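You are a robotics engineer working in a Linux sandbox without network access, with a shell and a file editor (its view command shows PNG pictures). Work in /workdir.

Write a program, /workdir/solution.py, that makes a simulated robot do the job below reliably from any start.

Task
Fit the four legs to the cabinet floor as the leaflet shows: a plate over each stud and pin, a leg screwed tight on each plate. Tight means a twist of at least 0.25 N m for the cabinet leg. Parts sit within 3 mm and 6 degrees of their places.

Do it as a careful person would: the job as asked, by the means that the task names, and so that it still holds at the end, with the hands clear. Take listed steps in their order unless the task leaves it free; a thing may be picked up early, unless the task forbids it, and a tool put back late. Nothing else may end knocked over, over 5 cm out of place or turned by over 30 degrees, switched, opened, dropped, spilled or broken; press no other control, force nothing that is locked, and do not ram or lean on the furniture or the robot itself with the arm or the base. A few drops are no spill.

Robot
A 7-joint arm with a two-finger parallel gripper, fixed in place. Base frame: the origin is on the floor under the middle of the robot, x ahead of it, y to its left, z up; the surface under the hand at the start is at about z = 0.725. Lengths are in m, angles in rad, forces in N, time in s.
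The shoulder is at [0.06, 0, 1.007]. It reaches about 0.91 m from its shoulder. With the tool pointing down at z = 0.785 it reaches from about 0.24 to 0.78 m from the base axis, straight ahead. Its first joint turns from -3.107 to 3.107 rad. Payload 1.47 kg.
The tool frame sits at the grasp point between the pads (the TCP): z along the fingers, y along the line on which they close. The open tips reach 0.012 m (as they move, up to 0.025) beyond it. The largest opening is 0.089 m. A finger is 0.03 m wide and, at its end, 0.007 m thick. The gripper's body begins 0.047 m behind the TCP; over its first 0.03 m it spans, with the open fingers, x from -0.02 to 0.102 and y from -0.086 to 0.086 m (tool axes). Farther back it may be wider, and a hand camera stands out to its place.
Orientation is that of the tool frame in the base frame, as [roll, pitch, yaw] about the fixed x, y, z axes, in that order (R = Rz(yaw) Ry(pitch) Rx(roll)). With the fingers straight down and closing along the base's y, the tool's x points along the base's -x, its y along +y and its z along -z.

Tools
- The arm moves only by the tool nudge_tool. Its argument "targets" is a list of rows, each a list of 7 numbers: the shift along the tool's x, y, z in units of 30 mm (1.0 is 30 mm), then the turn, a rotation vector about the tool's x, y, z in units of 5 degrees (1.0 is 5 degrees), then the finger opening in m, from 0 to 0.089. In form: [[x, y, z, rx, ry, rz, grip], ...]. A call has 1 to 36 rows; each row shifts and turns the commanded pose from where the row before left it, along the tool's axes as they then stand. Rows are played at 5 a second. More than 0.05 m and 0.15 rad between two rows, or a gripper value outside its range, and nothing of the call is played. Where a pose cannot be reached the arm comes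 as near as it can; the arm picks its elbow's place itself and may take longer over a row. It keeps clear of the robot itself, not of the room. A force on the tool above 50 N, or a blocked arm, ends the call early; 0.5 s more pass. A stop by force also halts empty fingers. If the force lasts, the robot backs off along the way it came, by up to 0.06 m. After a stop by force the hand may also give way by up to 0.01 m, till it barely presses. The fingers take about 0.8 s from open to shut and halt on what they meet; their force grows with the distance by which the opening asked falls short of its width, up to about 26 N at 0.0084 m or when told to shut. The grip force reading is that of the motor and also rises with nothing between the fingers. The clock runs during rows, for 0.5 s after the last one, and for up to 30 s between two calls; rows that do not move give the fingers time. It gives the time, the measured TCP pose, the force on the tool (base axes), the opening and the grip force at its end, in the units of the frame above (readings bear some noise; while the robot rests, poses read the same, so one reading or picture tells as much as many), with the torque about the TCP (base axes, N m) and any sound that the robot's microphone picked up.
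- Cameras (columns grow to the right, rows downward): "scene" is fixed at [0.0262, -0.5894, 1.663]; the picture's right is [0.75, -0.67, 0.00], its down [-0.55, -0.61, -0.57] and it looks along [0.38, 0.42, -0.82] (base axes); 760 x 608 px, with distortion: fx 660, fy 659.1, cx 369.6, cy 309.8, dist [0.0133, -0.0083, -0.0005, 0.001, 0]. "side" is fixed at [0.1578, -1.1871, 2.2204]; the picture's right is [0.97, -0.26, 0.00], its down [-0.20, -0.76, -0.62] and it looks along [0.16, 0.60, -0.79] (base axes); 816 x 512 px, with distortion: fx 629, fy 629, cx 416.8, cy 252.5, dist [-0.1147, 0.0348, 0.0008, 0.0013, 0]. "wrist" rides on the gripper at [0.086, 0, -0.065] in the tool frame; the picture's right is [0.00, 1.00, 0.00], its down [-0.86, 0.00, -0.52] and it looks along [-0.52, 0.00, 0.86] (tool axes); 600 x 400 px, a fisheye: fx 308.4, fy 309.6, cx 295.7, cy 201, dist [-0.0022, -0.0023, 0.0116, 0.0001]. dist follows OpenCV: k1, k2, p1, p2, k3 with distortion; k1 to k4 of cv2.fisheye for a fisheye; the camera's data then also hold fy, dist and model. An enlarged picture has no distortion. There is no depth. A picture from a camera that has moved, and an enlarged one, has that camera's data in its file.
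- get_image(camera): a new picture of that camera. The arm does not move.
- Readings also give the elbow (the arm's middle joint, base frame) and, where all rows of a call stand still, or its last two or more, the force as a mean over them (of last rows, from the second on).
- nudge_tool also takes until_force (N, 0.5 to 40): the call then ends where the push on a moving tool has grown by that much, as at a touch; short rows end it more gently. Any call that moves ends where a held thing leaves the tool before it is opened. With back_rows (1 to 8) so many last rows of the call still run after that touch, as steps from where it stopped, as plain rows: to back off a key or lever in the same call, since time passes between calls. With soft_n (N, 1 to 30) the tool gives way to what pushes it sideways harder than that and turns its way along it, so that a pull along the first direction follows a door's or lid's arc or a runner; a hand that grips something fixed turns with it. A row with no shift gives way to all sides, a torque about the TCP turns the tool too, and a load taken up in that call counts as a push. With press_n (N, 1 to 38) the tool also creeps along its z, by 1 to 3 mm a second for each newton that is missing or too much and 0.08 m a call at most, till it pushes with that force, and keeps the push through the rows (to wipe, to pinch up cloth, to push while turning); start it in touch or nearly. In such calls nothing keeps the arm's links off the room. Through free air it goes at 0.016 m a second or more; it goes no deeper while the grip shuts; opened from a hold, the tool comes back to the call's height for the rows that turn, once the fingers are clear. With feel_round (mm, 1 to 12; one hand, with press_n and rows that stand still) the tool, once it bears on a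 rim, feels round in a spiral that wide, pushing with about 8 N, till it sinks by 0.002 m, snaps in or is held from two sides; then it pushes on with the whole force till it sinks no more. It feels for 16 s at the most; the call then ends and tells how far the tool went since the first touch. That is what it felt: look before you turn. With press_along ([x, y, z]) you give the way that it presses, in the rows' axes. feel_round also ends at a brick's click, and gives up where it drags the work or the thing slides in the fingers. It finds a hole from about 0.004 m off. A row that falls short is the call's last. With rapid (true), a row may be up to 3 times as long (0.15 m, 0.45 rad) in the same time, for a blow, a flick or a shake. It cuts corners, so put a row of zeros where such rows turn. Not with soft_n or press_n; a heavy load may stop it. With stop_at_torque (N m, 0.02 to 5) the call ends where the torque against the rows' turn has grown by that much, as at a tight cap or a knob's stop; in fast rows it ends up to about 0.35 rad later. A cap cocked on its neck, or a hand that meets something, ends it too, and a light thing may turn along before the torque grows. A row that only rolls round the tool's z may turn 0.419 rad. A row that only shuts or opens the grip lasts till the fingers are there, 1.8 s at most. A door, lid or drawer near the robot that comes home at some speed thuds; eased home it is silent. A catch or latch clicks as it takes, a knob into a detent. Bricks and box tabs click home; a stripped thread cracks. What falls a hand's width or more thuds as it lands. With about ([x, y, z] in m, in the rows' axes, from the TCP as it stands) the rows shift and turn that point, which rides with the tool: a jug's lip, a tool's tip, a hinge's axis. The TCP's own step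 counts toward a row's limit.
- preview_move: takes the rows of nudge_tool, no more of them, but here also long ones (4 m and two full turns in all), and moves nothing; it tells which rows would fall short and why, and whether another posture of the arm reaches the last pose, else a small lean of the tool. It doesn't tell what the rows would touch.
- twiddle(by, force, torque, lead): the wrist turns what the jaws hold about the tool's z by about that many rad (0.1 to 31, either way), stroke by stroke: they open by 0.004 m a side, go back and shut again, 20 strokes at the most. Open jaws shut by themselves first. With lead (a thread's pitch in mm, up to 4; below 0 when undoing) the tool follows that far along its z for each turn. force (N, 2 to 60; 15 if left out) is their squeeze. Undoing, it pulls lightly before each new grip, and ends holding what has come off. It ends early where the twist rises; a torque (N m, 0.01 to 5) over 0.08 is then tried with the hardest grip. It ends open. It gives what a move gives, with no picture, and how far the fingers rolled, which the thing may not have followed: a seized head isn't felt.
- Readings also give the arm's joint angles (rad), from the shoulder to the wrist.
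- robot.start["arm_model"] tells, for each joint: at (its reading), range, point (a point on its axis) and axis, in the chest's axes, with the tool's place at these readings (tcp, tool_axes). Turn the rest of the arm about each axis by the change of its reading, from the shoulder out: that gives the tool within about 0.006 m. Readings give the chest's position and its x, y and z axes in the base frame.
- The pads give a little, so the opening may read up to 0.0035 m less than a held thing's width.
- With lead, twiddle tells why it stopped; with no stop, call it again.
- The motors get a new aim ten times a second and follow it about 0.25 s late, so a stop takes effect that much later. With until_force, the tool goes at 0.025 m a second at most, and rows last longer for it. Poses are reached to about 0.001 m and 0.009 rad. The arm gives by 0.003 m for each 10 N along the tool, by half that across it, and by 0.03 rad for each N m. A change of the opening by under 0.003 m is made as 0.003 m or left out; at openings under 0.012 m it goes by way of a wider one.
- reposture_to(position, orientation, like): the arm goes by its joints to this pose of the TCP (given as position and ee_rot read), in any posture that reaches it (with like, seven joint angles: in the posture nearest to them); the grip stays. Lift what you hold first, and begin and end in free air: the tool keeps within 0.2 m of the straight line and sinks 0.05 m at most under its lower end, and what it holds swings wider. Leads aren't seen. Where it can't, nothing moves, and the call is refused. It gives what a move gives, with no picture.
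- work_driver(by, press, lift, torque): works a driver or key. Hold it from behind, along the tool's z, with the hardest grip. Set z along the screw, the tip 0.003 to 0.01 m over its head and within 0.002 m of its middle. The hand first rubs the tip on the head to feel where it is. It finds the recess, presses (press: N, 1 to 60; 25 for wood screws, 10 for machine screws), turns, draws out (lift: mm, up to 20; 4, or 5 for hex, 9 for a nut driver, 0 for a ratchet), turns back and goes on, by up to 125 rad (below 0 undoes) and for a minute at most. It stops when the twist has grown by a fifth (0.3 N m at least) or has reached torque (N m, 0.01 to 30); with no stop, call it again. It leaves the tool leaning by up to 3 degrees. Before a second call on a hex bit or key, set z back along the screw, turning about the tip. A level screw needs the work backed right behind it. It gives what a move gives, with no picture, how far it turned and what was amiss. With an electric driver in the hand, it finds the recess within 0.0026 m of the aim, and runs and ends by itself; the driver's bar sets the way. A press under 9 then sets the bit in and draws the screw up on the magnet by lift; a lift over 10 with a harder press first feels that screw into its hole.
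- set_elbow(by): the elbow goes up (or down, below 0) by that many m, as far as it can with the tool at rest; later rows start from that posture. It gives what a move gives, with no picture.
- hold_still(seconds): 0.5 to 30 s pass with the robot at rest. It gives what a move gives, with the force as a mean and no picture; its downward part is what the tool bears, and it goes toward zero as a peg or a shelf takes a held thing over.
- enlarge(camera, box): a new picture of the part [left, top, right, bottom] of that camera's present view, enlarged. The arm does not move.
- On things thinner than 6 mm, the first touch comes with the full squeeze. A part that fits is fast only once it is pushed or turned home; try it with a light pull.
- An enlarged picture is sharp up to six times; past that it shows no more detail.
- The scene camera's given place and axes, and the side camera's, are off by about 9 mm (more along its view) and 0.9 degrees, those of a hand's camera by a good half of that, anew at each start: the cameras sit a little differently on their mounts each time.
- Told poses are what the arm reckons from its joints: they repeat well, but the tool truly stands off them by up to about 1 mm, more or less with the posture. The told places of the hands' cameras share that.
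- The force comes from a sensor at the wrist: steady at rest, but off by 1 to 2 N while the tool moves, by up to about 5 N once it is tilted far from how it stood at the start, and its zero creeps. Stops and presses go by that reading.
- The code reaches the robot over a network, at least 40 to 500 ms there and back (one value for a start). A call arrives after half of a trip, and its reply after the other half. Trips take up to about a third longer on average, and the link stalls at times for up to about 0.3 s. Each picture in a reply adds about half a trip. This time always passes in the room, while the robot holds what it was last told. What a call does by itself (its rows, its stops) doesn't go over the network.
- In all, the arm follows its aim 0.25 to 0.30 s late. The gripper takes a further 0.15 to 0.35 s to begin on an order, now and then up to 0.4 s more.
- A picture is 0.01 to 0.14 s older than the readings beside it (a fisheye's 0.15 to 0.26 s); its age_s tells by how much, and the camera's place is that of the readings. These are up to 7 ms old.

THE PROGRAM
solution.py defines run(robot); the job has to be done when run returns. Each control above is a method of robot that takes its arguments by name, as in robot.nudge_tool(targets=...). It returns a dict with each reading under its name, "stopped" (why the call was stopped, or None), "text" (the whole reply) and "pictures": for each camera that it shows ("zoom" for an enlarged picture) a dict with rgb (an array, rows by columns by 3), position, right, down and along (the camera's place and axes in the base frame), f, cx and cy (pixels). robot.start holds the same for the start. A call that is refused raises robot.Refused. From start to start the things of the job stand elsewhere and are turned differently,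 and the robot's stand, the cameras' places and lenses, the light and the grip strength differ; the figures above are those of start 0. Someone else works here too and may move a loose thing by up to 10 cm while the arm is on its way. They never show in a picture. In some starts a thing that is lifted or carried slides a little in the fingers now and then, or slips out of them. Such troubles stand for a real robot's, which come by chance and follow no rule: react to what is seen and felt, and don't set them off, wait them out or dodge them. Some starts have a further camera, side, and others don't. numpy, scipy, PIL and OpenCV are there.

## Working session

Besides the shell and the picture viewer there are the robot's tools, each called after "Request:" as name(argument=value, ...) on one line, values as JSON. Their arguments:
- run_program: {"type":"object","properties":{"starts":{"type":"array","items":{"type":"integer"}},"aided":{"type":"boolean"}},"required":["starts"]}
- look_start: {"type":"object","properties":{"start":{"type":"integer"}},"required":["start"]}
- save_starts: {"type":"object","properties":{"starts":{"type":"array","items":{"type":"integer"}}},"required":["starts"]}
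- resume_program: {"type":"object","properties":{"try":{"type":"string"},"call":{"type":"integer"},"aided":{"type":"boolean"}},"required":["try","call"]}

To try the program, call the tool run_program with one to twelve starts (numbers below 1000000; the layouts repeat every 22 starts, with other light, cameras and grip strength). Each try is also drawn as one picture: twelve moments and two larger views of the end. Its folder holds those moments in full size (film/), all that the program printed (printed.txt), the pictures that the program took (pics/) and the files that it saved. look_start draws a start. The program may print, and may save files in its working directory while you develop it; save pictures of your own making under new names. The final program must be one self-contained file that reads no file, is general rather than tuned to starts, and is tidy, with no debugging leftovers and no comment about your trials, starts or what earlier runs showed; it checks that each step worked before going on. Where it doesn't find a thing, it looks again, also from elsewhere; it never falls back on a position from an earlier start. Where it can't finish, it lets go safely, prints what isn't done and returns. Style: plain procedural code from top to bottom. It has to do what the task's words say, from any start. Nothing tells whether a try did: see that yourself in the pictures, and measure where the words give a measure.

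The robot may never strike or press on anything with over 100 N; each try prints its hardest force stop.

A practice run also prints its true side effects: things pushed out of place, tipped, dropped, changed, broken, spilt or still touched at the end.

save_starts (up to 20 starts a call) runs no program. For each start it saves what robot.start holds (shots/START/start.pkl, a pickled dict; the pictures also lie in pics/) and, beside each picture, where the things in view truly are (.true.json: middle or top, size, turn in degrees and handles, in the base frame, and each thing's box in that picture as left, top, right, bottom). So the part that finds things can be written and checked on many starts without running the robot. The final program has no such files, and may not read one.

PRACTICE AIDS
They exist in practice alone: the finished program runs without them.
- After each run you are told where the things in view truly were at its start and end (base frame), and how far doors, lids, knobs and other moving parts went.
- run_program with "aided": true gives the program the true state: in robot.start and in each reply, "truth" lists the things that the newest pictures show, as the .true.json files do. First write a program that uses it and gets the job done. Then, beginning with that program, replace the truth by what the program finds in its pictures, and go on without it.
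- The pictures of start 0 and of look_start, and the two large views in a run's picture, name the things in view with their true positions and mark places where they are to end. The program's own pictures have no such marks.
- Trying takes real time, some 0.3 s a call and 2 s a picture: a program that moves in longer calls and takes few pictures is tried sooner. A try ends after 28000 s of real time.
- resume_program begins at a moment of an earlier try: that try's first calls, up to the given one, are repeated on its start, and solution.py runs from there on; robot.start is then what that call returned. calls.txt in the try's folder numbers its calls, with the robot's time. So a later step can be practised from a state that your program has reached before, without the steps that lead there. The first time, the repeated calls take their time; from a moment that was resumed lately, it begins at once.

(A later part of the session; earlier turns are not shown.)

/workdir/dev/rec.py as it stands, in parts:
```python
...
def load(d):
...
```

```bash
cd /workdir; ls runs | tail -40; cat dev/rec.py; cat solution.py; sed -n 1,200p runs/008_start0/notes.txt | cut -c1-220 | tail -120
```

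```text
002_start0
003_start0
004_start0
005_start0
006_start0
006_start1
006_start11
006_start12
006_start13
006_start15
006_start16
006_start17
006_start2
006_start3
006_start5
006_start8
007_start0
007_start12
008_start0
008_start1
008_start10
008_start12
008_start2
008_start3
008_start4
008_start5
008_start6
008_start7
008_start8
008_start9
009_start0
import pickle, time, numpy as np, cv2
class Rec:
    """Development wrapper: logs every call and keeps the replies."""
    def __init__(s, robot, log):
        s._r=robot; s.start=robot.start; s.Refused=robot.Refused; s.n=0; s.log=log
        s.f=open('log.pkl','wb'); s.tag=''; s.dump('start',{},robot.start)
    def dump(s,name,kw,r):
        r=dict(r,pictures={k:dict(p,rgb=cv2.imencode('.jpg',np.ascontiguousarray(p['rgb']),[1,97,cv2.IMWRITE_JPEG_SAMPLING_FACTOR,cv2.IMWRITE_JPEG_SAMPLING_FACTOR_444])[1]) for k,p in r['pictures'].items()})
        pickle.dump((name,kw,r,s.tag),s.f); s.f.flush()
    def __getattr__(s,name):
        fn=getattr(s._r,name)
        def call(**kw):
            t=time.time(); s.n+=1
            try: r=fn(**kw)
            except s.Refused as e:
                print(f'  #{s.n} {name} REFUSED {e}',file=s.log); raise
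            s.dump(name,kw,r)
            k={a:(b if a!='targets' else len(b)) for a,b in kw.items() if a not in('like','position','orientation','camera')}
            std=('time_s','position','ee_rot','wrist_force','wrist_torque','opening','grip_force','joint angles','elbow','joints allow','chest','stopped','mean force')
            extra=[l[:150] for l in r['text'].split('\n') if not l.startswith(std)]
            k=','.join(f'{a[:6]}={b}' for a,b in k.items())
            if 'position' in r:
                print(f"  #{s.n} {name[:7]} {k} t={r['time_s']} p={r['position']} F={r['wrist_force']} o={r['opening']} q={np.round(r['joint angles'],1).tolist()} {(r['stopped'] or '')[:90]} {extra or ''} ({time.time()-t:.0f}s)",file=s.log)
            else: print(f"  #{s.n} {name} {k} ({time.time()-t:.0f}s)",file=s.log)
            return r
        return call
def load(d):
    out=[]
    with open(d+'/log.pkl','rb') as f:
        while True:
            try: out.append(pickle.load(f))
            except (EOFError,pickle.UnpicklingError): return out
            for p in out[-1][2]['pictures'].values():
                if p['rgb'].ndim<3: p['rgb']=cv2.imdecode(p['rgb'],1)
import sys; sys.path.insert(0,'/workdir/dev')
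import harness, numpy as np
def entry(g,robot):
    S=harness.restore(g,robot,'008_start0',190); globals().update({k:v for k,v in g.items() if k!='run' and not k.startswith('__')})
    S['grip']=0
    def tr(tag):
        r=robot.get_image(camera='wrist')
        print(tag,S['reply']['position'],S['reply']['wrist_force'],S['reply']['opening'],[{k:t[k] for k in t if k in('centre','tilt','yaw')} for t in r['truth'] if t['name']=='cabinet leg' and abs(t['centre'][1]-0.2)<0.05])
    tr('on')
    set_grip(0.062); tr('open')
    robot.hold_still(seconds=3); tr('waited')
    p=S['aim']
    move(shifted(p,0.003*p[1][:,1]*3),0.002); tr('pushed'); move(p); tr('back')
    set_grip(0); tr('shut')
    move(shifted(p,UP*0.02),0.001,until_force=5); tr('lift')
def run(robot): harness.main(robot,entry)
      plate [ 714.5 -260.3  731. ] ax[-68.7 -72.7  -0. ] s0.66
      leg [400.4 437.  748.8] ax[ 22.  -97.5   3.6] s0.74
      leg [ 503.3 -497.   748.8] ax[19.2 98.1  3.6] s0.73
      leg [644.3 423.3 748.8] ax[ 94.9 -31.4   3.6] s0.71
      leg [ 329.5 -406.3  748.8] ax[62.8 77.7  3.6] s0.70 cpu7.5
[51 178s] next_move plate [561.3 306.1 731. ] ax[-100.    -0.4   -0. ] s0.69 -> station 1 [553.5 201.6 743. ] costs 0.2 0.8 w0.054 o0.078 z[   0.   -0. -100.] cpu0.2
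[51 178s] > take
  #52 nudge_t target=25 t=134.1 p=[0.5773, 0.3056, 0.8384] F=[-0.3, 0.4, 0.0] o=0.0777 q=[0.3, 0.6, 0.2, 1.6, -0.2, 1.0, 0.6]   (10s)
  #53 get_image  (2s)
[53 190s] look_at_part plate [561.7 304.8 731. ] ax[-100.    0.   -0.] s0.83 found 0.89 cpu0.1
  #54 nudge_t target=2 t=136.1 p=[0.5778, 0.3042, 0.8083] F=[-0.4, 0.3, 0.0] o=0.0777 q=[0.3, 0.6, 0.2, 1.6, -0.2, 0.9, 0.6]   (1s)
  #55 nudge_t target=10,until_=7 t=139.0 p=[0.5777, 0.3047, 0.7609] F=[-0.5, 0.5, 0.0] o=0.0777 q=[0.3, 0.7, 0.2, 1.7, -0.2, 0.8, 0.7]   (3s)
[55 194s] lower left -0.9 xy [ 0.5 -0.1] F[-0.5, 0.5, 0.0] cpu0.0
  #56 nudge_t target=5,until_=7 t=141.0 p=[0.577, 0.3044, 0.7488] F=[-0.3, 0.2, 0.0] o=0.0777 q=[0.3, 0.7, 0.2, 1.7, -0.2, 0.8, 0.7]   (2s)
[56 196s] lower left -1.0 xy [ 0.2 -0.6] F[-0.3, 0.2, 0.0] cpu0.0
  #57 nudge_t target=2 t=143.4 p=[0.577, 0.3043, 0.749] F=[-0.2, 0.2, 0.0] o=0.0539 q=[0.3, 0.7, 0.2, 1.7, -0.2, 0.8, 0.7]   (3s)
  #58 nudge_t target=2 t=144.9 p=[0.5777, 0.3047, 0.8097] F=[-0.4, 0.4, -0.2] o=0.0539 q=[0.3, 0.6, 0.2, 1.6, -0.2, 0.9, 0.6]   (2s)
[58 200s] > mount
  #59 nudge_t target=20 t=150.0 p=[0.5538, 0.2588, 0.8117] F=[-0.3, 0.5, -0.2] o=0.0539 q=[0.5, 0.5, -0.1, 1.9, 0.0, 0.8, 2.0]   (5s)
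  #60 enlarge box=[169, 0, 445, 276] (1s)
[60 207s] see_seat [552. 200. 743.] rv[ 0.  -0.  89.6] {'plate': np.float64(0.89), 'station': np.float64(0.7)} cpu0.2
  #61 nudge_t target=2 t=152.0 p=[0.5516, 0.2004, 0.8107] F=[-0.4, 0.3, -0.3] o=0.0539 q=[0.5, 0.4, -0.1, 2.0, 0.1, 0.7, 1.9]   (2s)
  #62 enlarge box=[161, 113, 447, 400] (1s)
[62 210s] look_in_hand True [-1.4  0.4 24. ] x[-100.    -0.2   -0. ] z[   0.     0.3 -100. ] found 0.76 reading [-0.6  1.5 -0.2] cpu0.1
  #63 nudge_t target=1 t=153.8 p=[0.553, 0.1979, 0.8052] F=[-0.5, 0.6, 0.3] o=0.0539 q=[0.5, 0.4, -0.1, 2.0, 0.1, 0.7, 1.9]   (1s)
  #64 nudge_t target=1 t=154.9 p=[0.5526, 0.1978, 0.7993] F=[-0.5, 0.4, -0.4] o=0.0539 q=[0.5, 0.4, -0.1, 2.0, 0.1, 0.7, 1.9]   (1s)
  #65 nudge_t target=1 t=156.0 p=[0.5521, 0.1987, 0.798] F=[-0.4, 0.3, -0.3] o=0.0539 q=[0.5, 0.4, -0.1, 2.0, 0.1, 0.7, 1.9]   (1s)
[65 213s] centre_over part off [-0.3  0.  31. ] lag [0.1 0.5 1. ] cpu0.0
  #66 nudge_t target=36,until_=7 t=164.0 p=[0.5522, 0.1992, 0.767] F=[-0.9, 0.8, 0.7] o=0.0539 q=[0.5, 0.5, -0.1, 2.0, 0.1, 0.7, 1.9] stopped in row 36: the force on the tool changed by as much as was asked; the commande
[66 227s] lower left 4.0 xy [-0. -0.] F[-0.9, 0.8, 0.7] cpu0.0
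  #67 nudge_t target=2 t=165.7 p=[0.5524, 0.1987, 0.767] F=[-0.4, 0.2, -0.3] o=0.0737 q=[0.5, 0.5, -0.1, 2.0, 0.1, 0.7, 1.9]   (3s)
  #68 nudge_t target=2 t=167.1 p=[0.5519, 0.1991, 0.8161] F=[-0.5, 0.1, -0.6] o=0.0737 q=[0.5, 0.4, -0.1, 2.0, 0.1, 0.8, 1.9]   (1s)
  #69 nudge_t target=1 t=168.2 p=[0.5523, 0.1986, 0.817] F=[-0.5, 0.3, -0.3] o=0.0737 q=[0.5, 0.4, -0.1, 2.0, 0.1, 0.8, 1.9]   (1s)
  #70 enlarge box=[165, 102, 442, 379] (1s)
[70 233s] is_seated True 0.78 cpu0.1
[70 233s] PRINT plate 1 of 4 is fitted
[70 233s] next_move plate [ 515.7 -314.6  731. ] ax[-52.6 -85.1  -0. ] s0.78 -> station 2 [ 552. -180.  743.] costs 0.3 0.9 w0.054 o0.078 z[   0.   -0. -100.] cpu0.2
[70 233s] > take
  #71 nudge_t target=20 t=174.0 p=[0.5234, -0.3016, 0.8416] F=[-0.3, 0.3, 0.3] o=0.0777 q=[-0.5, 0.4, -0.0, 1.9, 0.0, 0.9, -1.6]   (6s)
  #72 get_image  (2s)
[72 240s] look_at_part plate [ 513.9 -315.7  731. ] ax[-53.3 -84.6  -0. ] s0.83 found 0.90 cpu0.1
  #73 nudge_t target=2 t=176.0 p=[0.5221, -0.3031, 0.8116] F=[-0.4, 0.4, 0.1] o=0.0777 q=[-0.5, 0.5, -0.0, 1.9, 0.0, 0.8, -1.6]   (1s)
  #74 nudge_t target=10,until_=7 t=178.9 p=[0.5217, -0.303, 0.7631] F=[-0.3, 0.3, -0.2] o=0.0777 q=[-0.5, 0.6, -0.0, 1.9, 0.0, 0.7, -1.6]   (2s)
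[74 244s] lower left 1.3 xy [-0.4 -0.5] F[-0.3, 0.3, -0.2] cpu0.0
  #75 nudge_t target=5,until_=7 t=180.9 p=[0.5218, -0.3032, 0.7515] F=[-0.5, 0.4, 0.0] o=0.0777 q=[-0.5, 0.6, -0.0, 1.9, 0.0, 0.7, -1.6]   (2s)
[75 246s] lower left 1.7 xy [-0.8 -1.1] F[-0.5, 0.4, 0.0] cpu0.0
  #76 nudge_t target=2 t=183.3 p=[0.5221, -0.3033, 0.752] F=[0.0, 0.1, 2.4] o=0.0539 q=[-0.6, 0.6, -0.0, 1.9, 0.0, 0.7, -1.6]   (3s)
  #77 nudge_t target=2 t=184.6 p=[0.5219, -0.3021, 0.8107] F=[-0.5, 0.4, -0.7] o=0.0539 q=[-0.5, 0.5, -0.0, 1.9, 0.0, 0.8, -1.6]   (2s)
[77 251s] > mount
  #78 nudge_t target=6 t=186.8 p=[0.5514, -0.2386, 0.814] F=[-0.3, 0.5, -0.3] o=0.0539 q=[-0.5, 0.4, 0.1, 1.9, -0.1, 0.8, -2.0]   (3s)
  #79 enlarge box=[171, 0, 444, 273] (1s)
[79 256s] see_seat [ 552.6 -180.4  743. ] rv[  0.   -0.  -90.1] {'plate': np.float64(0.9), 'station': np.float64(0.65), 'stud': np.float64(0.79)} cpu0.2
  #80 nudge_t target=2 t=188.8 p=[0.5529, -0.1818, 0.8159] F=[-0.4, 0.4, -0.3] o=0.0539 q=[-0.5, 0.4, 0.1, 2.0, -0.1, 0.8, -1.9]   (2s)
  #81 enlarge box=[162, 116, 446, 400] (1s)
[81 259s] look_in_hand True [-0.7  0.3 26.9] x[-100.    -0.1    0. ] z[  -0.1    0.5 -100. ] found 0.83 reading [ 0.1 -0.2  0.4] cpu0.1
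  #82 nudge_t target=1 t=190.6 p=[0.552, -0.1796, 0.8105] F=[-0.2, 0.2, -0.3] o=0.0539 q=[-0.5, 0.4, 0.1, 2.0, -0.1, 0.7, -1.9]   (2s)
  #83 nudge_t target=1 t=191.7 p=[0.5522, -0.1797, 0.8045] F=[-0.2, 0.4, -0.3] o=0.0539 q=[-0.5, 0.4, 0.1, 2.0, -0.1, 0.7, -1.9]   (2s)
[83 263s] centre_over part off [-0.1 -0.  34.6] lag [-0.  -0.  -1.6] cpu0.0
  #84 nudge_t target=36,until_=7 t=199.8 p=[0.5526, -0.1807, 0.7702] F=[-0.8, 1.1, 3.5] o=0.0539 q=[-0.5, 0.5, 0.1, 2.0, -0.1, 0.6, -1.9]   (15s)
  #85 nudge_t target=2,until_=7 t=201.4 p=[0.5525, -0.1807, 0.7702] F=[-0.3, 0.5, 0.6] o=0.0539 q=[-0.5, 0.5, 0.1, 2.0, -0.1, 0.6, -1.9] stopped in row 2: the force on the tool changed by as much as was asked; the comman
[85 282s] lower left 4.3 xy [ 0.3 -1. ] F[-0.3, 0.5, 0.6] cpu0.0
  #86 nudge_t target=2 t=203.4 p=[0.5526, -0.1807, 0.7702] F=[-0.3, 0.6, -0.1] o=0.0737 q=[-0.5, 0.5, 0.1, 2.0, -0.1, 0.6, -1.9]   (3s)
  #87 nudge_t target=2 t=204.7 p=[0.552, -0.1798, 0.8196] F=[-0.3, 0.6, -0.3] o=0.0737 q=[-0.5, 0.4, 0.1, 2.0, -0.1, 0.8, -1.9]   (1s)
  #88 nudge_t target=1 t=205.8 p=[0.5525, -0.1801, 0.8197] F=[-0.2, 0.5, -0.4] o=0.0737 q=[-0.5, 0.4, 0.1, 2.0, -0.1, 0.8, -1.9]   (1s)
  #89 enlarge box=[166, 99, 441, 373] (1s)
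[89 288s] is_seated True 0.77 cpu0.1
[89 288s] PRINT plate 2 of 4 is fitted
[89 288s] next_move plate [514.2 367.5 731. ] ax[55.8 83.  -0. ] s0.71 -> station 0 [408.6 199.5 743. ] costs 0.7 1.3 w0.054 o0.078 z[   0.   -0. -100.] cpu0.2
[89 288s] > take
  #90 nudge_t target=26 t=212.9 p=[0.5062, 0.3542, 0.8377] F=[0.2, 0.2, -0.1] o=0.0777 q=[0.7, 0.5, -0.1, 1.8, 0.0, 0.9, 2.8]   (6s)
  #91 get_image  (2s)
[91 295s] look_at_part plate [514.8 365.4 731. ] ax[56.2 82.7  0. ] s0.83 found 0.90 cpu0.1
  #92 nudge_t target=2 t=214.8 p=[0.507, 0.3515, 0.8079] F=[0.1, 0.5, 0.1] o=0.0777 q=[0.7, 0.5, -0.1, 1.8, 0.0, 0.8, 2.8]   (2s)
  #93 nudge_t target=10,until_=7 t=217.7 p=[0.5069, 0.3523, 0.7601] F=[-0.4, 0.3, 0.2] o=0.0777 q=[0.7, 0.6, -0.1, 1.8, 0.0, 0.7, 2.8]   (2s)
[93 299s] lower left -1.7 xy [ 0.8 -0.3] F[-0.4, 0.3, 0.2] cpu0.0
  #94 nudge_t target=5,until_=7 t=219.7 p=[0.5058, 0.3522, 0.748] F=[-0.3, 0.3, 0.1] o=0.0777 q=[0.7, 0.6, -0.1, 1.8, 0.1, 0.7, 2.8]   (2s)
[94 301s] lower left -1.8 xy [ 0.5 -0.6] F[-0.3, 0.3, 0.1] cpu0.0
  #95 nudge_t target=2 t=222.1 p=[0.5059, 0.3524, 0.7483] F=[-0.2, 0.4, 0.1] o=0.0539 q=[0.7, 0.6, -0.1, 1.8, 0.1, 0.7, 2.8]   (2s)
  #96 nudge_t target=3 t=223.6 p=[0.5053, 0.3523, 0.8075] F=[-0.3, 0.4, -0.5] o=0.0539 q=[0.7, 0.5, -0.1, 1.8, 0.1, 0.8, 2.8]   (2s)
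[96 305s] > mount
  #97 nudge_t target=8 t=226.2 p=[0.4091, 0.258, 0.8119] F=[-0.1, 0.2, -0.3] o=0.0539 q=[0.6, 0.1, 0.0, 2.4, -0.0, 0.6, 2.2]   (3s)
  #98 enlarge box=[169, 0, 445, 276] (1s)
[98 310s] see_seat [408.2 200.  743. ] rv[ 0.  -0.  89.5] {'plate': np.float64(0.9), 'station': np.float64(0.67), 'stud': np.float64(0.68)} cpu0.1
  #99 nudge_t target=2 t=228.2 p=[0.409, 0.1996, 0.8104] F=[-0.4, 0.4, -0.3] o=0.0539 q=[0.6, 0.1, -0.0, 2.5, 0.0, 0.6, 2.1]   (2s)
  #100 enlarge box=[162, 113, 448, 400] (1s)
[100 314s] look_in_hand True [-1.7  0.3 23.1] x[-100.     1.2   -0.3] z[   0.3    1.3 -100. ] found 0.88 reading [0.7 1.4 0.7] cpu0.1
  #101 nudge_t target=1 t=229.9 p=[0.4091, 0.1981, 0.8039] F=[-0.1, 0.4, -0.4] o=0.0539 q=[0.6, 0.1, -0.0, 2.5, 0.0, 0.6, 2.1]   (2s)
  #102 nudge_t target=1 t=231.0 p=[0.4088, 0.1982, 0.7979] F=[-0.3, 0.6, -0.5] o=0.0539 q=[0.6, 0.1, -0.0, 2.5, 0.0, 0.6, 2.1]   (1s)
[102 316s] centre_over part off [ 0.  -0.2 31.8] lag [-0.   0.2  1.2] cpu0.0
  #103 nudge_t target=36,until_=7 t=239.2 p=[0.4083, 0.1989, 0.7662] F=[-0.5, 1.4, 0.6] o=0.0539 q=[0.6, 0.2, -0.0, 2.5, 0.0, 0.5, 2.1] stopped in row 36: the force on the tool changed by as much as was asked; the comman
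[103 329s] lower left 4.1 xy [-0.5  0.5] F[-0.5, 1.4, 0.6] cpu0.0
  #104 nudge_t target=2 t=240.9 p=[0.4081, 0.1978, 0.7658] F=[0.1, 0.5, -0.4] o=0.0737 q=[0.6, 0.2, -0.0, 2.5, 0.0, 0.5, 2.1]   (2s)
  #105 nudge_t target=2 t=242.2 p=[0.4084, 0.1979, 0.8166] F=[0.1, 0.4, -0.4] o=0.0737 q=[0.6, 0.0, -0.0, 2.5, 0.0, 0.6, 2.1]   (1s)
  #106 nudge_t target=1 t=243.3 p=[0.4087, 0.1978, 0.8162] F=[0.0, 0.1, -0.5] o=0.0737 q=[0.6, 0.0, -0.0, 2.5, 0.0, 0.6, 2.1]   (1s)
  #107 enlarge box=[166, 106, 442, 382] (1s)
[107 334s] is_seated True 0.77 cpu0.1
[107 334s] PRINT plate 3 of 4 is fitted
[107 335s] next_move plate [ 714.5 -260.3  731. ] ax[-68.7 -72.7  -0. ] s0.66 -> lying  [ 670.  -260.3  725. ] costs 1.0 0.6 w0.054 o0.078 z[ 23.5  24.9 -94. ] cpu0.6
[107 335s] > take
  #108 nudge_t target=19 t=249.3 p=[0.7231, -0.2503, 0.8454] F=[-0.4, 0.2, 0.1] o=0.0777 q=[-0.3, 0.9, -0.3, 1.1, 0.6, 1.1, 1.6]   (6s)
  #109 get_image  (1s)
[109 342s] look_at_part plate [ 712.9 -261.8  731. ] ax[-68.8 -72.6  -0. ] s0.86 found 0.91 cpu0.1
  #110 nudge_t target=2 t=251.3 p=[0.7209, -0.2529, 0.8147] F=[-0.1, 0.3, 0.2] o=0.0777 q=[-0.3, 0.9, -0.2, 1.1, 0.6, 1.1, 1.6]   (2s)
  #111 nudge_t target=10,until_=7 t=254.2 p=[0.7216, -0.2521, 0.7675] F=[0.1, 0.2, -0.2] o=0.0777 q=[-0.3, 1.0, -0.2, 1.1, 0.6, 1.0, 1.5]   (2s)
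[111 345s] lower left 1.9 xy [-1.  -0.5] F[0.1, 0.2, -0.2] cpu0.0
  #112 nudge_t target=5,until_=7 t=256.1 p=[0.7223, -0.2524, 0.755] F=[0.1, 0.0, -0.1] o=0.0777 q=[-0.3, 1.1, -0.2, 1.1, 0.6, 1.0, 1.6]   (2s)
[112 347s] lower left 1.4 xy [-1.3 -1.3] F[0.1, 0.0, -0.1] cpu0.0
  #113 nudge_t target=2 t=258.6 p=[0.7225, -0.2525, 0.7556] F=[0.0, 0.0, -0.1] o=0.0539 q=[-0.3, 1.1, -0.2, 1.1, 0.6, 1.0, 1.6]   (3s)
  #114 nudge_t target=3 t=260.1 p=[0.7224, -0.2521, 0.8149] F=[0.1, 0.2, -0.3] o=0.0539 q=[-0.3, 1.0, -0.2, 1.1, 0.6, 1.1, 1.6]   (2s)
[114 352s] > set_down
  #115 nudge_t target=13 t=263.6 p=[0.6672, -0.2613, 0.8151] F=[0.3, 0.3, -0.3] o=0.0539 q=[-0.1, 0.7, -0.4, 1.7, 0.7, 0.6, 2.2]   (4s)
  #116 set_elb by=0.2 t=264.9 p=[0.6675, -0.2614, 0.815] F=[0.5, 0.5, -0.4] o=0.0539 q=[-0.2, 0.7, -0.3, 1.7, 0.6, 0.6, 2.3]  ['out of reach, approached as far as the arm can: row 1'] (2s)
  #117 enlarge box=[137, 55, 481, 400] (1s)
[117 359s] look_in_hand True [ 8.4  0.3 28.8] x[ 94.1   0.5 -33.8] z[-33.8   0.2 -94.1] found 0.77 reading [-0.1 -0.  -0.2] cpu0.1
  #118 nudge_t target=1 t=266.7 p=[0.667, -0.2622, 0.8172] F=[0.4, 0.2, -0.3] o=0.0539 q=[-0.2, 0.7, -0.3, 1.7, 0.6, 0.6, 2.3]   (2s)
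  #119 nudge_t target=11,until_=6 t=269.8 p=[0.6667, -0.2613, 0.7634] F=[0.2, 0.3, -0.2] o=0.0539 q=[-0.2, 0.8, -0.3, 1.7, 0.7, 0.5, 2.2]   (4s)
[119 364s] lower left 2.4 xy [-1.4 -0.6] F[0.2, 0.3, -0.2] cpu0.0
  #120 nudge_t target=12,until_=3 t=273.1 p=[0.6668, -0.2622, 0.7557] F=[0.2, 0.2, 0.3] o=0.0539 q=[-0.2, 0.8, -0.2, 1.7, 0.7, 0.5, 2.2] stopped in row 12: the force on the tool changed by as much as was asked; the comma
[120 369s] lower left 5.7 xy [-1.3 -1.5] F[0.2, 0.2, 0.3] cpu0.0
  #121 nudge_t target=2 t=275.1 p=[0.6669, -0.2622, 0.7557] F=[0.3, 0.3, -0.2] o=0.0737 q=[-0.2, 0.8, -0.2, 1.7, 0.7, 0.5, 2.2]   (3s)
```

```bash
cd /workdir; for d in runs/009*; do echo $d; cut -c1-260 $d/notes.txt | tail -70; done
```

```text
runs/009_start0
  #191 get_image  (2s)
[191 3s] PRINT on [0.4077, 0.1993, 0.8557] [-0.3, 0.0, 0.0] 0.0493 [{'centre': [0.408, 0.2, 0.811], 'yaw': 120.0, 'tilt': 0}]
  #192 nudge_t target=2 t=428.8 p=[0.4077, 0.1993, 0.8557] F=[-0.2, 0.4, -0.1] o=0.062 q=[0.4, -0.1, 0.1, 2.5, 0.0, 0.7, -1.1]   (2s)
  #193 get_image  (1s)
[193 6s] PRINT open [0.4077, 0.1993, 0.8557] [-0.2, 0.4, -0.1] 0.062 [{'centre': [0.408, 0.2, 0.811], 'yaw': 120.0, 'tilt': 0}]
  #194 hold_st second=3 t=433.3 p=[0.4077, 0.1993, 0.8557] F=[0.0, 0.4, -0.2] o=0.062 q=[0.4, -0.1, 0.1, 2.5, 0.0, 0.7, -1.1]   (2s)
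  #195 get_image  (1s)
[195 9s] PRINT waited [0.4077, 0.1993, 0.8557] [-0.2, 0.4, -0.1] 0.062 [{'centre': [0.408, 0.2, 0.811], 'yaw': 120.0, 'tilt': 0}]
  #196 nudge_t target=5 t=435.8 p=[0.4151, 0.1998, 0.8552] F=[-5.5, 0.1, 1.5] o=0.0631 q=[0.4, -0.0, 0.1, 2.4, 0.0, 0.7, -1.1]   (2s)
  #197 get_image  (1s)
[197 12s] PRINT pushed [0.4151, 0.1998, 0.8552] [-5.5, 0.1, 1.5] 0.0631 [{'centre': [0.408, 0.2, 0.811], 'yaw': 120.0, 'tilt': 0}]
  #198 nudge_t target=1 t=437.5 p=[0.4077, 0.1999, 0.8553] F=[-0.1, 0.2, -0.4] o=0.062 q=[0.4, -0.1, 0.1, 2.5, 0.0, 0.7, -1.1]   (2s)
  #199 get_image  (1s)
[199 15s] PRINT back [0.4077, 0.1999, 0.8553] [-0.1, 0.2, -0.4] 0.062 [{'centre': [0.408, 0.2, 0.811], 'yaw': 120.0, 'tilt': 0}]
  #200 nudge_t target=2 t=440.6 p=[0.4077, 0.1998, 0.8555] F=[-0.2, 0.2, -0.3] o=0.0493 q=[0.4, -0.1, 0.1, 2.5, 0.0, 0.7, -1.1]   (3s)
  #201 get_image  (1s)
[201 19s] PRINT shut [0.4077, 0.1998, 0.8555] [-0.2, 0.2, -0.3] 0.0493 [{'centre': [0.408, 0.2, 0.811], 'yaw': 120.0, 'tilt': 0}]
  #202 nudge_t target=21,until_=5 t=442.8 p=[0.4078, 0.1999, 0.8557] F=[0.0, 0.5, -0.1] o=0.0493 q=[0.4, -0.1, 0.1, 2.5, 0.0, 0.7, -1.1] stopped in row 4: the force on the tool changed by as much as was asked; the commanded pos  (3s)
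  #203 get_image  (1s)
[203 23s] PRINT lift [0.4078, 0.1999, 0.8557] [0.0, 0.5, -0.1] 0.0493 [{'centre': [0.408, 0.2, 0.811], 'yaw': 120.0, 'tilt': 0}]
[203 23s] END
```

```bash
cd /workdir; grep -n "" runs/008_start0/notes.txt | sed -n '255,335p' | cut -c1-260
```

```text
255:  #156 nudge_t target=1 t=357.6 p=[0.4089, -0.1783, 0.8173] F=[0.0, 0.1, -0.5] o=0.0737 q=[-1.1, 0.0, 0.6, 2.5, 0.0, 0.6, -2.0]   (1s)
256:  #157 enlarge box=[165, 105, 440, 380] (1s)
257:[157 468s] is_seated True 0.78 cpu0.1
258:[157 468s] PRINT plate 4 of 4 is fitted
259:[157 471s] next_move leg [400.8 437.8 748.8] ax[ 22.2 -97.4   3.6] s0.66 -> upright  [400.8 437.8 725. ] costs 1.0 0.6 w0.05 o0.074 z[-15.2  66.4 -73.2] cpu1.3
260:[157 471s] > take
261:  #158 nudge_t target=20 t=364.7 p=[0.4134, 0.3931, 0.8471] F=[-0.5, 0.1, -0.6] o=0.0737 q=[-0.2, 0.4, 0.9, 2.2, 0.8, 0.5, -1.9]   (4s)
262:  #159 set_elb by=0.2 t=366.1 p=[0.4143, 0.3937, 0.8479] F=[-0.6, 0.4, -0.4] o=0.0737 q=[-0.1, 0.4, 0.8, 2.2, 0.9, 0.5, -2.0]  ['out of reach, approached as far as the arm can: row 1'] (1s)
263:  #160 get_image  (1s)
264:[160 477s] look_at_part leg [400.7 435.7 748.8] ax[ 22.1 -97.5   3.6] s0.83 found 0.89 cpu0.1
265:  #161 nudge_t target=2 t=368.1 p=[0.4098, 0.3908, 0.818] F=[-0.2, 0.7, -0.3] o=0.0737 q=[-0.1, 0.4, 0.8, 2.2, 1.0, 0.4, -2.1]   (1s)
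266:  #162 nudge_t target=10,until_=7 t=370.9 p=[0.4107, 0.3896, 0.77] F=[-0.7, 0.5, -0.4] o=0.0737 q=[-0.1, 0.6, 0.8, 2.2, 1.0, 0.3, -2.2]   (2s)
267:[162 481s] lower left -0.2 xy [-0.2 -0.8] F[-0.7, 0.5, -0.4] cpu0.0
268:  #163 nudge_t target=5,until_=7 t=372.9 p=[0.4102, 0.3914, 0.7574] F=[-0.8, 0.5, -0.2] o=0.0737 q=[-0.1, 0.7, 0.8, 2.2, 1.0, 0.3, -2.2]   (2s)
269:[163 483s] lower left -0.8 xy [-0.9  0.3] F[-0.8, 0.5, -0.2] cpu0.0
270:  #164 nudge_t target=2 t=375.3 p=[0.4104, 0.3913, 0.7578] F=[-0.5, 0.4, -0.1] o=0.0499 q=[-0.1, 0.7, 0.8, 2.2, 1.0, 0.3, -2.2]   (3s)
271:  #165 nudge_t target=3 t=376.8 p=[0.4108, 0.3902, 0.8172] F=[-0.6, 0.4, -1.4] o=0.0499 q=[-0.1, 0.5, 0.8, 2.2, 1.0, 0.5, -2.0]   (2s)
272:[165 488s] > set_down
273:  #166 nudge_t target=30 t=383.7 p=[0.3969, 0.4443, 0.8814] F=[0.5, 0.2, -0.2] o=0.0499 q=[1.1, 0.8, 0.2, 1.3, -0.7, 1.7, -0.7]   (9s)
274:  #167 enlarge box=[150, 44, 465, 358] (2s)
275:[167 499s] look_in_hand True [62.   0.6 73.3] x[-71.    1.1  70.4] z[-70.4  -0.3 -71. ] found 0.83 reading [ 0.2 -0.   0.1] cpu0.1
276:  #168 nudge_t target=1 t=385.5 p=[0.3966, 0.4442, 0.88] F=[0.5, 0.2, -0.7] o=0.0499 q=[1.1, 0.8, 0.2, 1.3, -0.7, 1.7, -0.7]   (2s)
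277:  #169 nudge_t target=11,until_=6 t=388.6 p=[0.3957, 0.444, 0.8262] F=[0.4, 0.4, -0.2] o=0.0499 q=[1.0, 0.8, 0.2, 1.3, -0.7, 1.6, -0.7]   (4s)
278:[169 505s] lower left -0.5 xy [-1.  -0.2] F[0.4, 0.4, -0.2] cpu0.0
279:  #170 nudge_t target=12,until_=3 t=391.2 p=[0.3958, 0.444, 0.8219] F=[0.5, 0.5, 0.9] o=0.0499 q=[1.0, 0.8, 0.2, 1.3, -0.7, 1.6, -0.7] stopped in row 8: the force on the tool changed by as much as was asked; the commanded pos  (4s)
280:[170 509s] lower left 6.2 xy [-0.9 -0.2] F[0.5, 0.5, 0.9] cpu0.0
281:  #171 nudge_t target=2 t=393.1 p=[0.3958, 0.4441, 0.8219] F=[0.3, 0.4, 0.3] o=0.0695 q=[1.0, 0.8, 0.2, 1.3, -0.7, 1.6, -0.7]   (2s)
282:  #172 nudge_t target=3 t=394.6 p=[0.3964, 0.4435, 0.9115] F=[0.2, 0.6, 0.1] o=0.0695 q=[1.1, 0.7, 0.2, 1.3, -0.7, 1.7, -0.8]   (2s)
283:[172 514s] next_move leg [400.8 437.8 775. ] ax[  0.   0. 100.] s1.00 -> station 0 [408.1 199.6 755. ] costs 0.2 1.5 w0.05 o0.074 z[  -0.   -0. -100.] cpu0.7
284:[172 514s] > take
285:  #173 nudge_t target=12 t=398.7 p=[0.3997, 0.4374, 0.9095] F=[0.0, 0.5, -0.2] o=0.0737 q=[0.7, 0.3, 0.3, 1.8, -0.1, 1.0, -0.6]   (3s)
286:  #174 get_image  (1s)
287:[174 518s] look_at_part leg [398.9 438.1 775. ] ax[  0.   0. 100.] s0.79 found 0.86 cpu0.1
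288:  #175 nudge_t target=2 t=400.6 p=[0.3977, 0.4382, 0.8788] F=[0.1, 0.4, -0.4] o=0.0737 q=[0.7, 0.4, 0.3, 1.8, -0.1, 1.0, -0.6]   (1s)
289:  #176 nudge_t target=10,until_=7 t=403.6 p=[0.3981, 0.4379, 0.831] F=[-0.2, 0.4, -0.3] o=0.0737 q=[0.7, 0.5, 0.3, 1.9, -0.2, 0.8, -0.6]   (2s)
290:[176 521s] lower left -0.5 xy [-0.8 -0.2] F[-0.2, 0.4, -0.3] cpu0.0
291:  #177 nudge_t target=5,until_=7 t=405.5 p=[0.3989, 0.4373, 0.8192] F=[0.1, 0.3, 0.1] o=0.0737 q=[0.7, 0.5, 0.3, 1.9, -0.2, 0.8, -0.6]   (1s)
292:[177 522s] lower left -0.3 xy [-0.8 -0.9] F[0.1, 0.3, 0.1] cpu0.0
293:  #178 nudge_t target=2 t=407.9 p=[0.3992, 0.438, 0.8198] F=[-0.2, 0.3, -0.1] o=0.0493 q=[0.7, 0.5, 0.3, 1.9, -0.2, 0.8, -0.6]   (2s)
294:  #179 nudge_t target=2 t=409.4 p=[0.3997, 0.438, 0.8795] F=[-0.1, 0.5, -1.1] o=0.0493 q=[0.6, 0.4, 0.3, 1.8, -0.1, 1.0, -0.6]   (1s)
295:[179 525s] > mount
296:  #180 nudge_t target=11 t=412.6 p=[0.4072, 0.141, 0.8841] F=[0.3, 0.6, -0.7] o=0.0493 q=[0.3, -0.2, 0.1, 2.5, 0.0, 0.8, -1.2]   (5s)
297:  #181 enlarge box=[213, 0, 400, 187] (1s)
298:[181 532s] see_seat [408.6 199.5 755. ] rv[-0.  -0.  89.7] {'plate': np.float64(0.85), 'station': np.float64(0.62), 'stud': np.float64(0.8)} cpu0.1
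299:  #182 nudge_t target=2 t=414.6 p=[0.4081, 0.199, 0.8818] F=[-0.1, 0.2, -1.2] o=0.0493 q=[0.4, -0.1, 0.1, 2.4, 0.0, 0.8, -1.1]   (2s)
300:  #183 enlarge box=[168, 108, 440, 380] (1s)
301:[183 535s] look_in_hand True [-0.1 -0.  93.9] x[-100.    -2.    -0.3] z[   0.3    0.4 -100. ] found 0.91 reading [-0.3  0.1  0. ] cpu0.1
302:  #184 nudge_t target=1 t=416.5 p=[0.4064, 0.1988, 0.8746] F=[-0.4, 0.4, -1.1] o=0.0493 q=[0.4, -0.1, 0.1, 2.4, 0.0, 0.8, -1.1]   (2s)
303:  #185 nudge_t target=1 t=417.6 p=[0.4071, 0.1991, 0.8696] F=[-0.1, 0.3, -0.9] o=0.0493 q=[0.4, -0.1, 0.1, 2.4, 0.0, 0.8, -1.1]   (2s)
304:  #186 nudge_t target=1 t=418.7 p=[0.4089, 0.1989, 0.868] F=[0.2, 0.2, -1.0] o=0.0493 q=[0.4, -0.1, 0.1, 2.4, 0.0, 0.8, -1.1]   (1s)
305:  #187 nudge_t target=1 t=419.9 p=[0.4076, 0.1998, 0.8679] F=[-0.1, 0.2, -0.9] o=0.0493 q=[0.4, -0.1, 0.1, 2.4, 0.0, 0.8, -1.1]   (1s)
306:  #188 nudge_t target=1 t=421.0 p=[0.4087, 0.1986, 0.8672] F=[0.1, 0.5, -0.9] o=0.0493 q=[0.4, -0.1, 0.1, 2.4, 0.0, 0.8, -1.1]   (2s)
307:  #189 nudge_t target=1 t=422.1 p=[0.4075, 0.1995, 0.8662] F=[-0.3, 0.0, -0.9] o=0.0493 q=[0.4, -0.1, 0.1, 2.4, 0.0, 0.8, -1.1]   (2s)
308:[189 545s] centre_over part off [-0.5 -0.  17.3] lag [1.2 0.7 0.7] cpu0.0
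309:  #190 nudge_t target=17,until_=7 t=425.7 p=[0.4075, 0.1991, 0.8557] F=[-0.3, 0.0, 0.0] o=0.0493 q=[0.4, -0.1, 0.1, 2.5, 0.0, 0.7, -1.1] stopped in row 13: the force on the tool changed by as much as was asked; the commanded po  (6s)
310:[190 551s] lower left 4.8 xy [-1.8 -0.9] F[-0.3, 0.0, 0.0] cpu0.0
311:[190 551s] > screw_tight
312:  #191 twiddle by=31,force=25,torque=0.4,lead=1.5 t=496.1 p=[0.4079, 0.2003, 0.8516] F=[-0.2, 0.3, -0.1] o=0.0728 q=[0.2, -0.0, 0.3, 2.5, 0.0, 0.7, 2.6]  ['fingers rolled: 19.373', 'strokes: 7'] (103s)
313:  #192 twiddle by=31,force=25,torque=0.4,lead=1.5 t=534.8 p=[0.4076, 0.1999, 0.8508] F=[0.1, 0.5, 0.0] o=0.0724 q=[0.2, -0.0, 0.3, 2.5, 0.0, 0.7, 1.3] the twist at the wrist rose to the torque asked for ['fingers rolled: 5.393', 'strokes: 4'] (54s)
314:  #193 twiddle by=31,force=25,torque=0.4,lead=1.5 t=548.5 p=[0.4066, 0.1996, 0.8508] F=[-0.4, 0.3, -0.5] o=0.0737 q=[0.2, -0.0, 0.3, 2.5, 0.0, 0.7, 1.3] the twist at the wrist rose to the torque asked for ['fingers rolled: 0.0', 'strokes: 2'] (20s)
315:  #194 nudge_t target=2 t=549.8 p=[0.4066, 0.1996, 0.8508] F=[-0.3, 0.3, -0.5] o=0.0737 q=[0.2, -0.0, 0.3, 2.5, 0.0, 0.7, 1.3]   (1s)
316:  #195 nudge_t target=2 t=551.1 p=[0.4062, 0.1999, 0.9009] F=[-0.2, 0.5, -0.4] o=0.0737 q=[0.2, -0.2, 0.3, 2.4, 0.1, 0.9, 1.3]   (1s)
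317:  #196 nudge_t target=2 t=552.4 p=[0.3822, 0.2245, 0.9006] F=[-0.5, 0.6, -0.5] o=0.0737 q=[0.3, -0.2, 0.3, 2.4, 0.1, 0.9, 1.3]   (1s)
318:  #197 enlarge box=[163, 0, 441, 278] (1s)
319:[197 733s] is_seated True 0.58 cpu0.1
320:[197 733s] PRINT leg 1 of 4 is fitted
321:[197 734s] next_move leg [ 329.5 -406.4  748.8] ax[62.7 77.8  3.6] s0.70 -> upright  [ 329.5 -406.4  725. ] costs 0.7 0.4 w0.05 o0.074 z[-42.7 -53.1 -73.2] cpu1.2
322:[197 734s] > take
323:  #198 nudge_t target=20 t=559.2 p=[0.3585, -0.371, 0.849] F=[-1.0, 0.5, -0.1] o=0.0737 q=[-0.5, 0.3, -0.1, 2.2, -0.9, 1.0, 2.3]   (5s)
324:  #199 get_image  (1s)
325:[199 740s] look_at_part leg [ 327.8 -407.7  748.8] ax[62.9 77.6  3.6] s0.77 found 0.86 cpu0.1
326:  #200 nudge_t target=2 t=561.2 p=[0.3571, -0.3717, 0.8193] F=[-0.6, 0.6, 0.2] o=0.0737 q=[-0.5, 0.3, -0.1, 2.2, -0.9, 1.0, 2.3]   (1s)
327:  #201 nudge_t target=10,until_=7 t=564.1 p=[0.357, -0.3716, 0.7712] F=[-0.7, 0.9, -0.1] o=0.0737 q=[-0.5, 0.5, -0.1, 2.2, -1.0, 0.9, 2.4]   (2s)
328:[201 743s] lower left 1.0 xy [-0.1 -0. ] F[-0.7, 0.9, -0.1] cpu0.0
329:  #202 nudge_t target=5,until_=7 t=566.0 p=[0.3565, -0.3715, 0.759] F=[-0.7, 1.2, 0.1] o=0.0737 q=[-0.5, 0.5, -0.1, 2.2, -1.0, 0.9, 2.5]   (2s)
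330:[202 744s] lower left 0.8 xy [-0.6  0.1] F[-0.7, 1.2, 0.1] cpu0.0
331:  #203 nudge_t target=2 t=568.2 p=[0.3566, -0.3714, 0.7592] F=[-0.6, 1.2, 0.1] o=0.0499 q=[-0.5, 0.5, -0.1, 2.2, -1.0, 0.9, 2.5]   (2s)
332:  #204 nudge_t target=3 t=569.7 p=[0.357, -0.3709, 0.8183] F=[-0.7, 0.8, -0.6] o=0.0499 q=[-0.5, 0.3, -0.1, 2.2, -0.9, 0.9, 2.3]   (2s)
333:[204 748s] > set_down
334:  #205 nudge_t target=28 t=576.3 p=[0.3332, -0.4124, 0.8829] F=[-1.0, 1.1, -1.0] o=0.0499 q=[-1.1, 0.9, 0.2, 1.0, -0.1, 2.0, 0.1]   (7s)
335:  #206 enlarge box=[150, 43, 461, 355] (1s)
```

```bash
cd /workdir; cat > /tmp/st.py <<'E'
import sys; sys.path.insert(0,'/workdir/dev')
from rec import load
import glob,re,collections
c=collections.Counter()
for d in sorted(glob.glob('/workdir/runs/008_*')):
    import pickle
    with open(d+'/log.pkl','rb') as f:
        while True:
            try: n,kw,r,t=pickle.load(f)
            except Exception: break
            if 'position' in r:
                std=('time_s','position','ee_rot','wrist_force','wrist_torque','opening','grip_force','joint angles','elbow','joints allow','chest','mean force')
                for l in r['text'].split('\n'):
                    if not l.startswith(std): c[n+': '+re.sub(r'-?[\d.]+','N',l)[:330]]+=1
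                keys=tuple(r.keys())
for k,v in c.most_common(): print(v,k)
print(keys)
E
python /tmp/st.py
```

```text
267 set_elbow: out of reach, approached as far as the arm can: row N
227 nudge_tool: stopped in row N: the force on the tool changed by as much as was asked; the commanded pose now lies on the row's line, as far along as the tool got
93 twiddle: fingers rolled: N
93 twiddle: strokes: N
62 twiddle: stopped: the twist at the wrist rose to the torque asked for
7 nudge_tool: stopped in row N: the held thing left the tool; the commanded pose is now the measured one
1 nudge_tool: out of reach, approached as far as the arm can: row N (row N: the arm is stretched; short by N m and N rad)
('stopped', 'text', 'time_s', 'position', 'ee_rot', 'wrist_force', 'mean force', 'wrist_torque', 'opening', 'grip_force', 'joint angles', 'elbow', "joints allow a turn about the tool's z of", 'chest position', 'chest axes', 'pictures')
```

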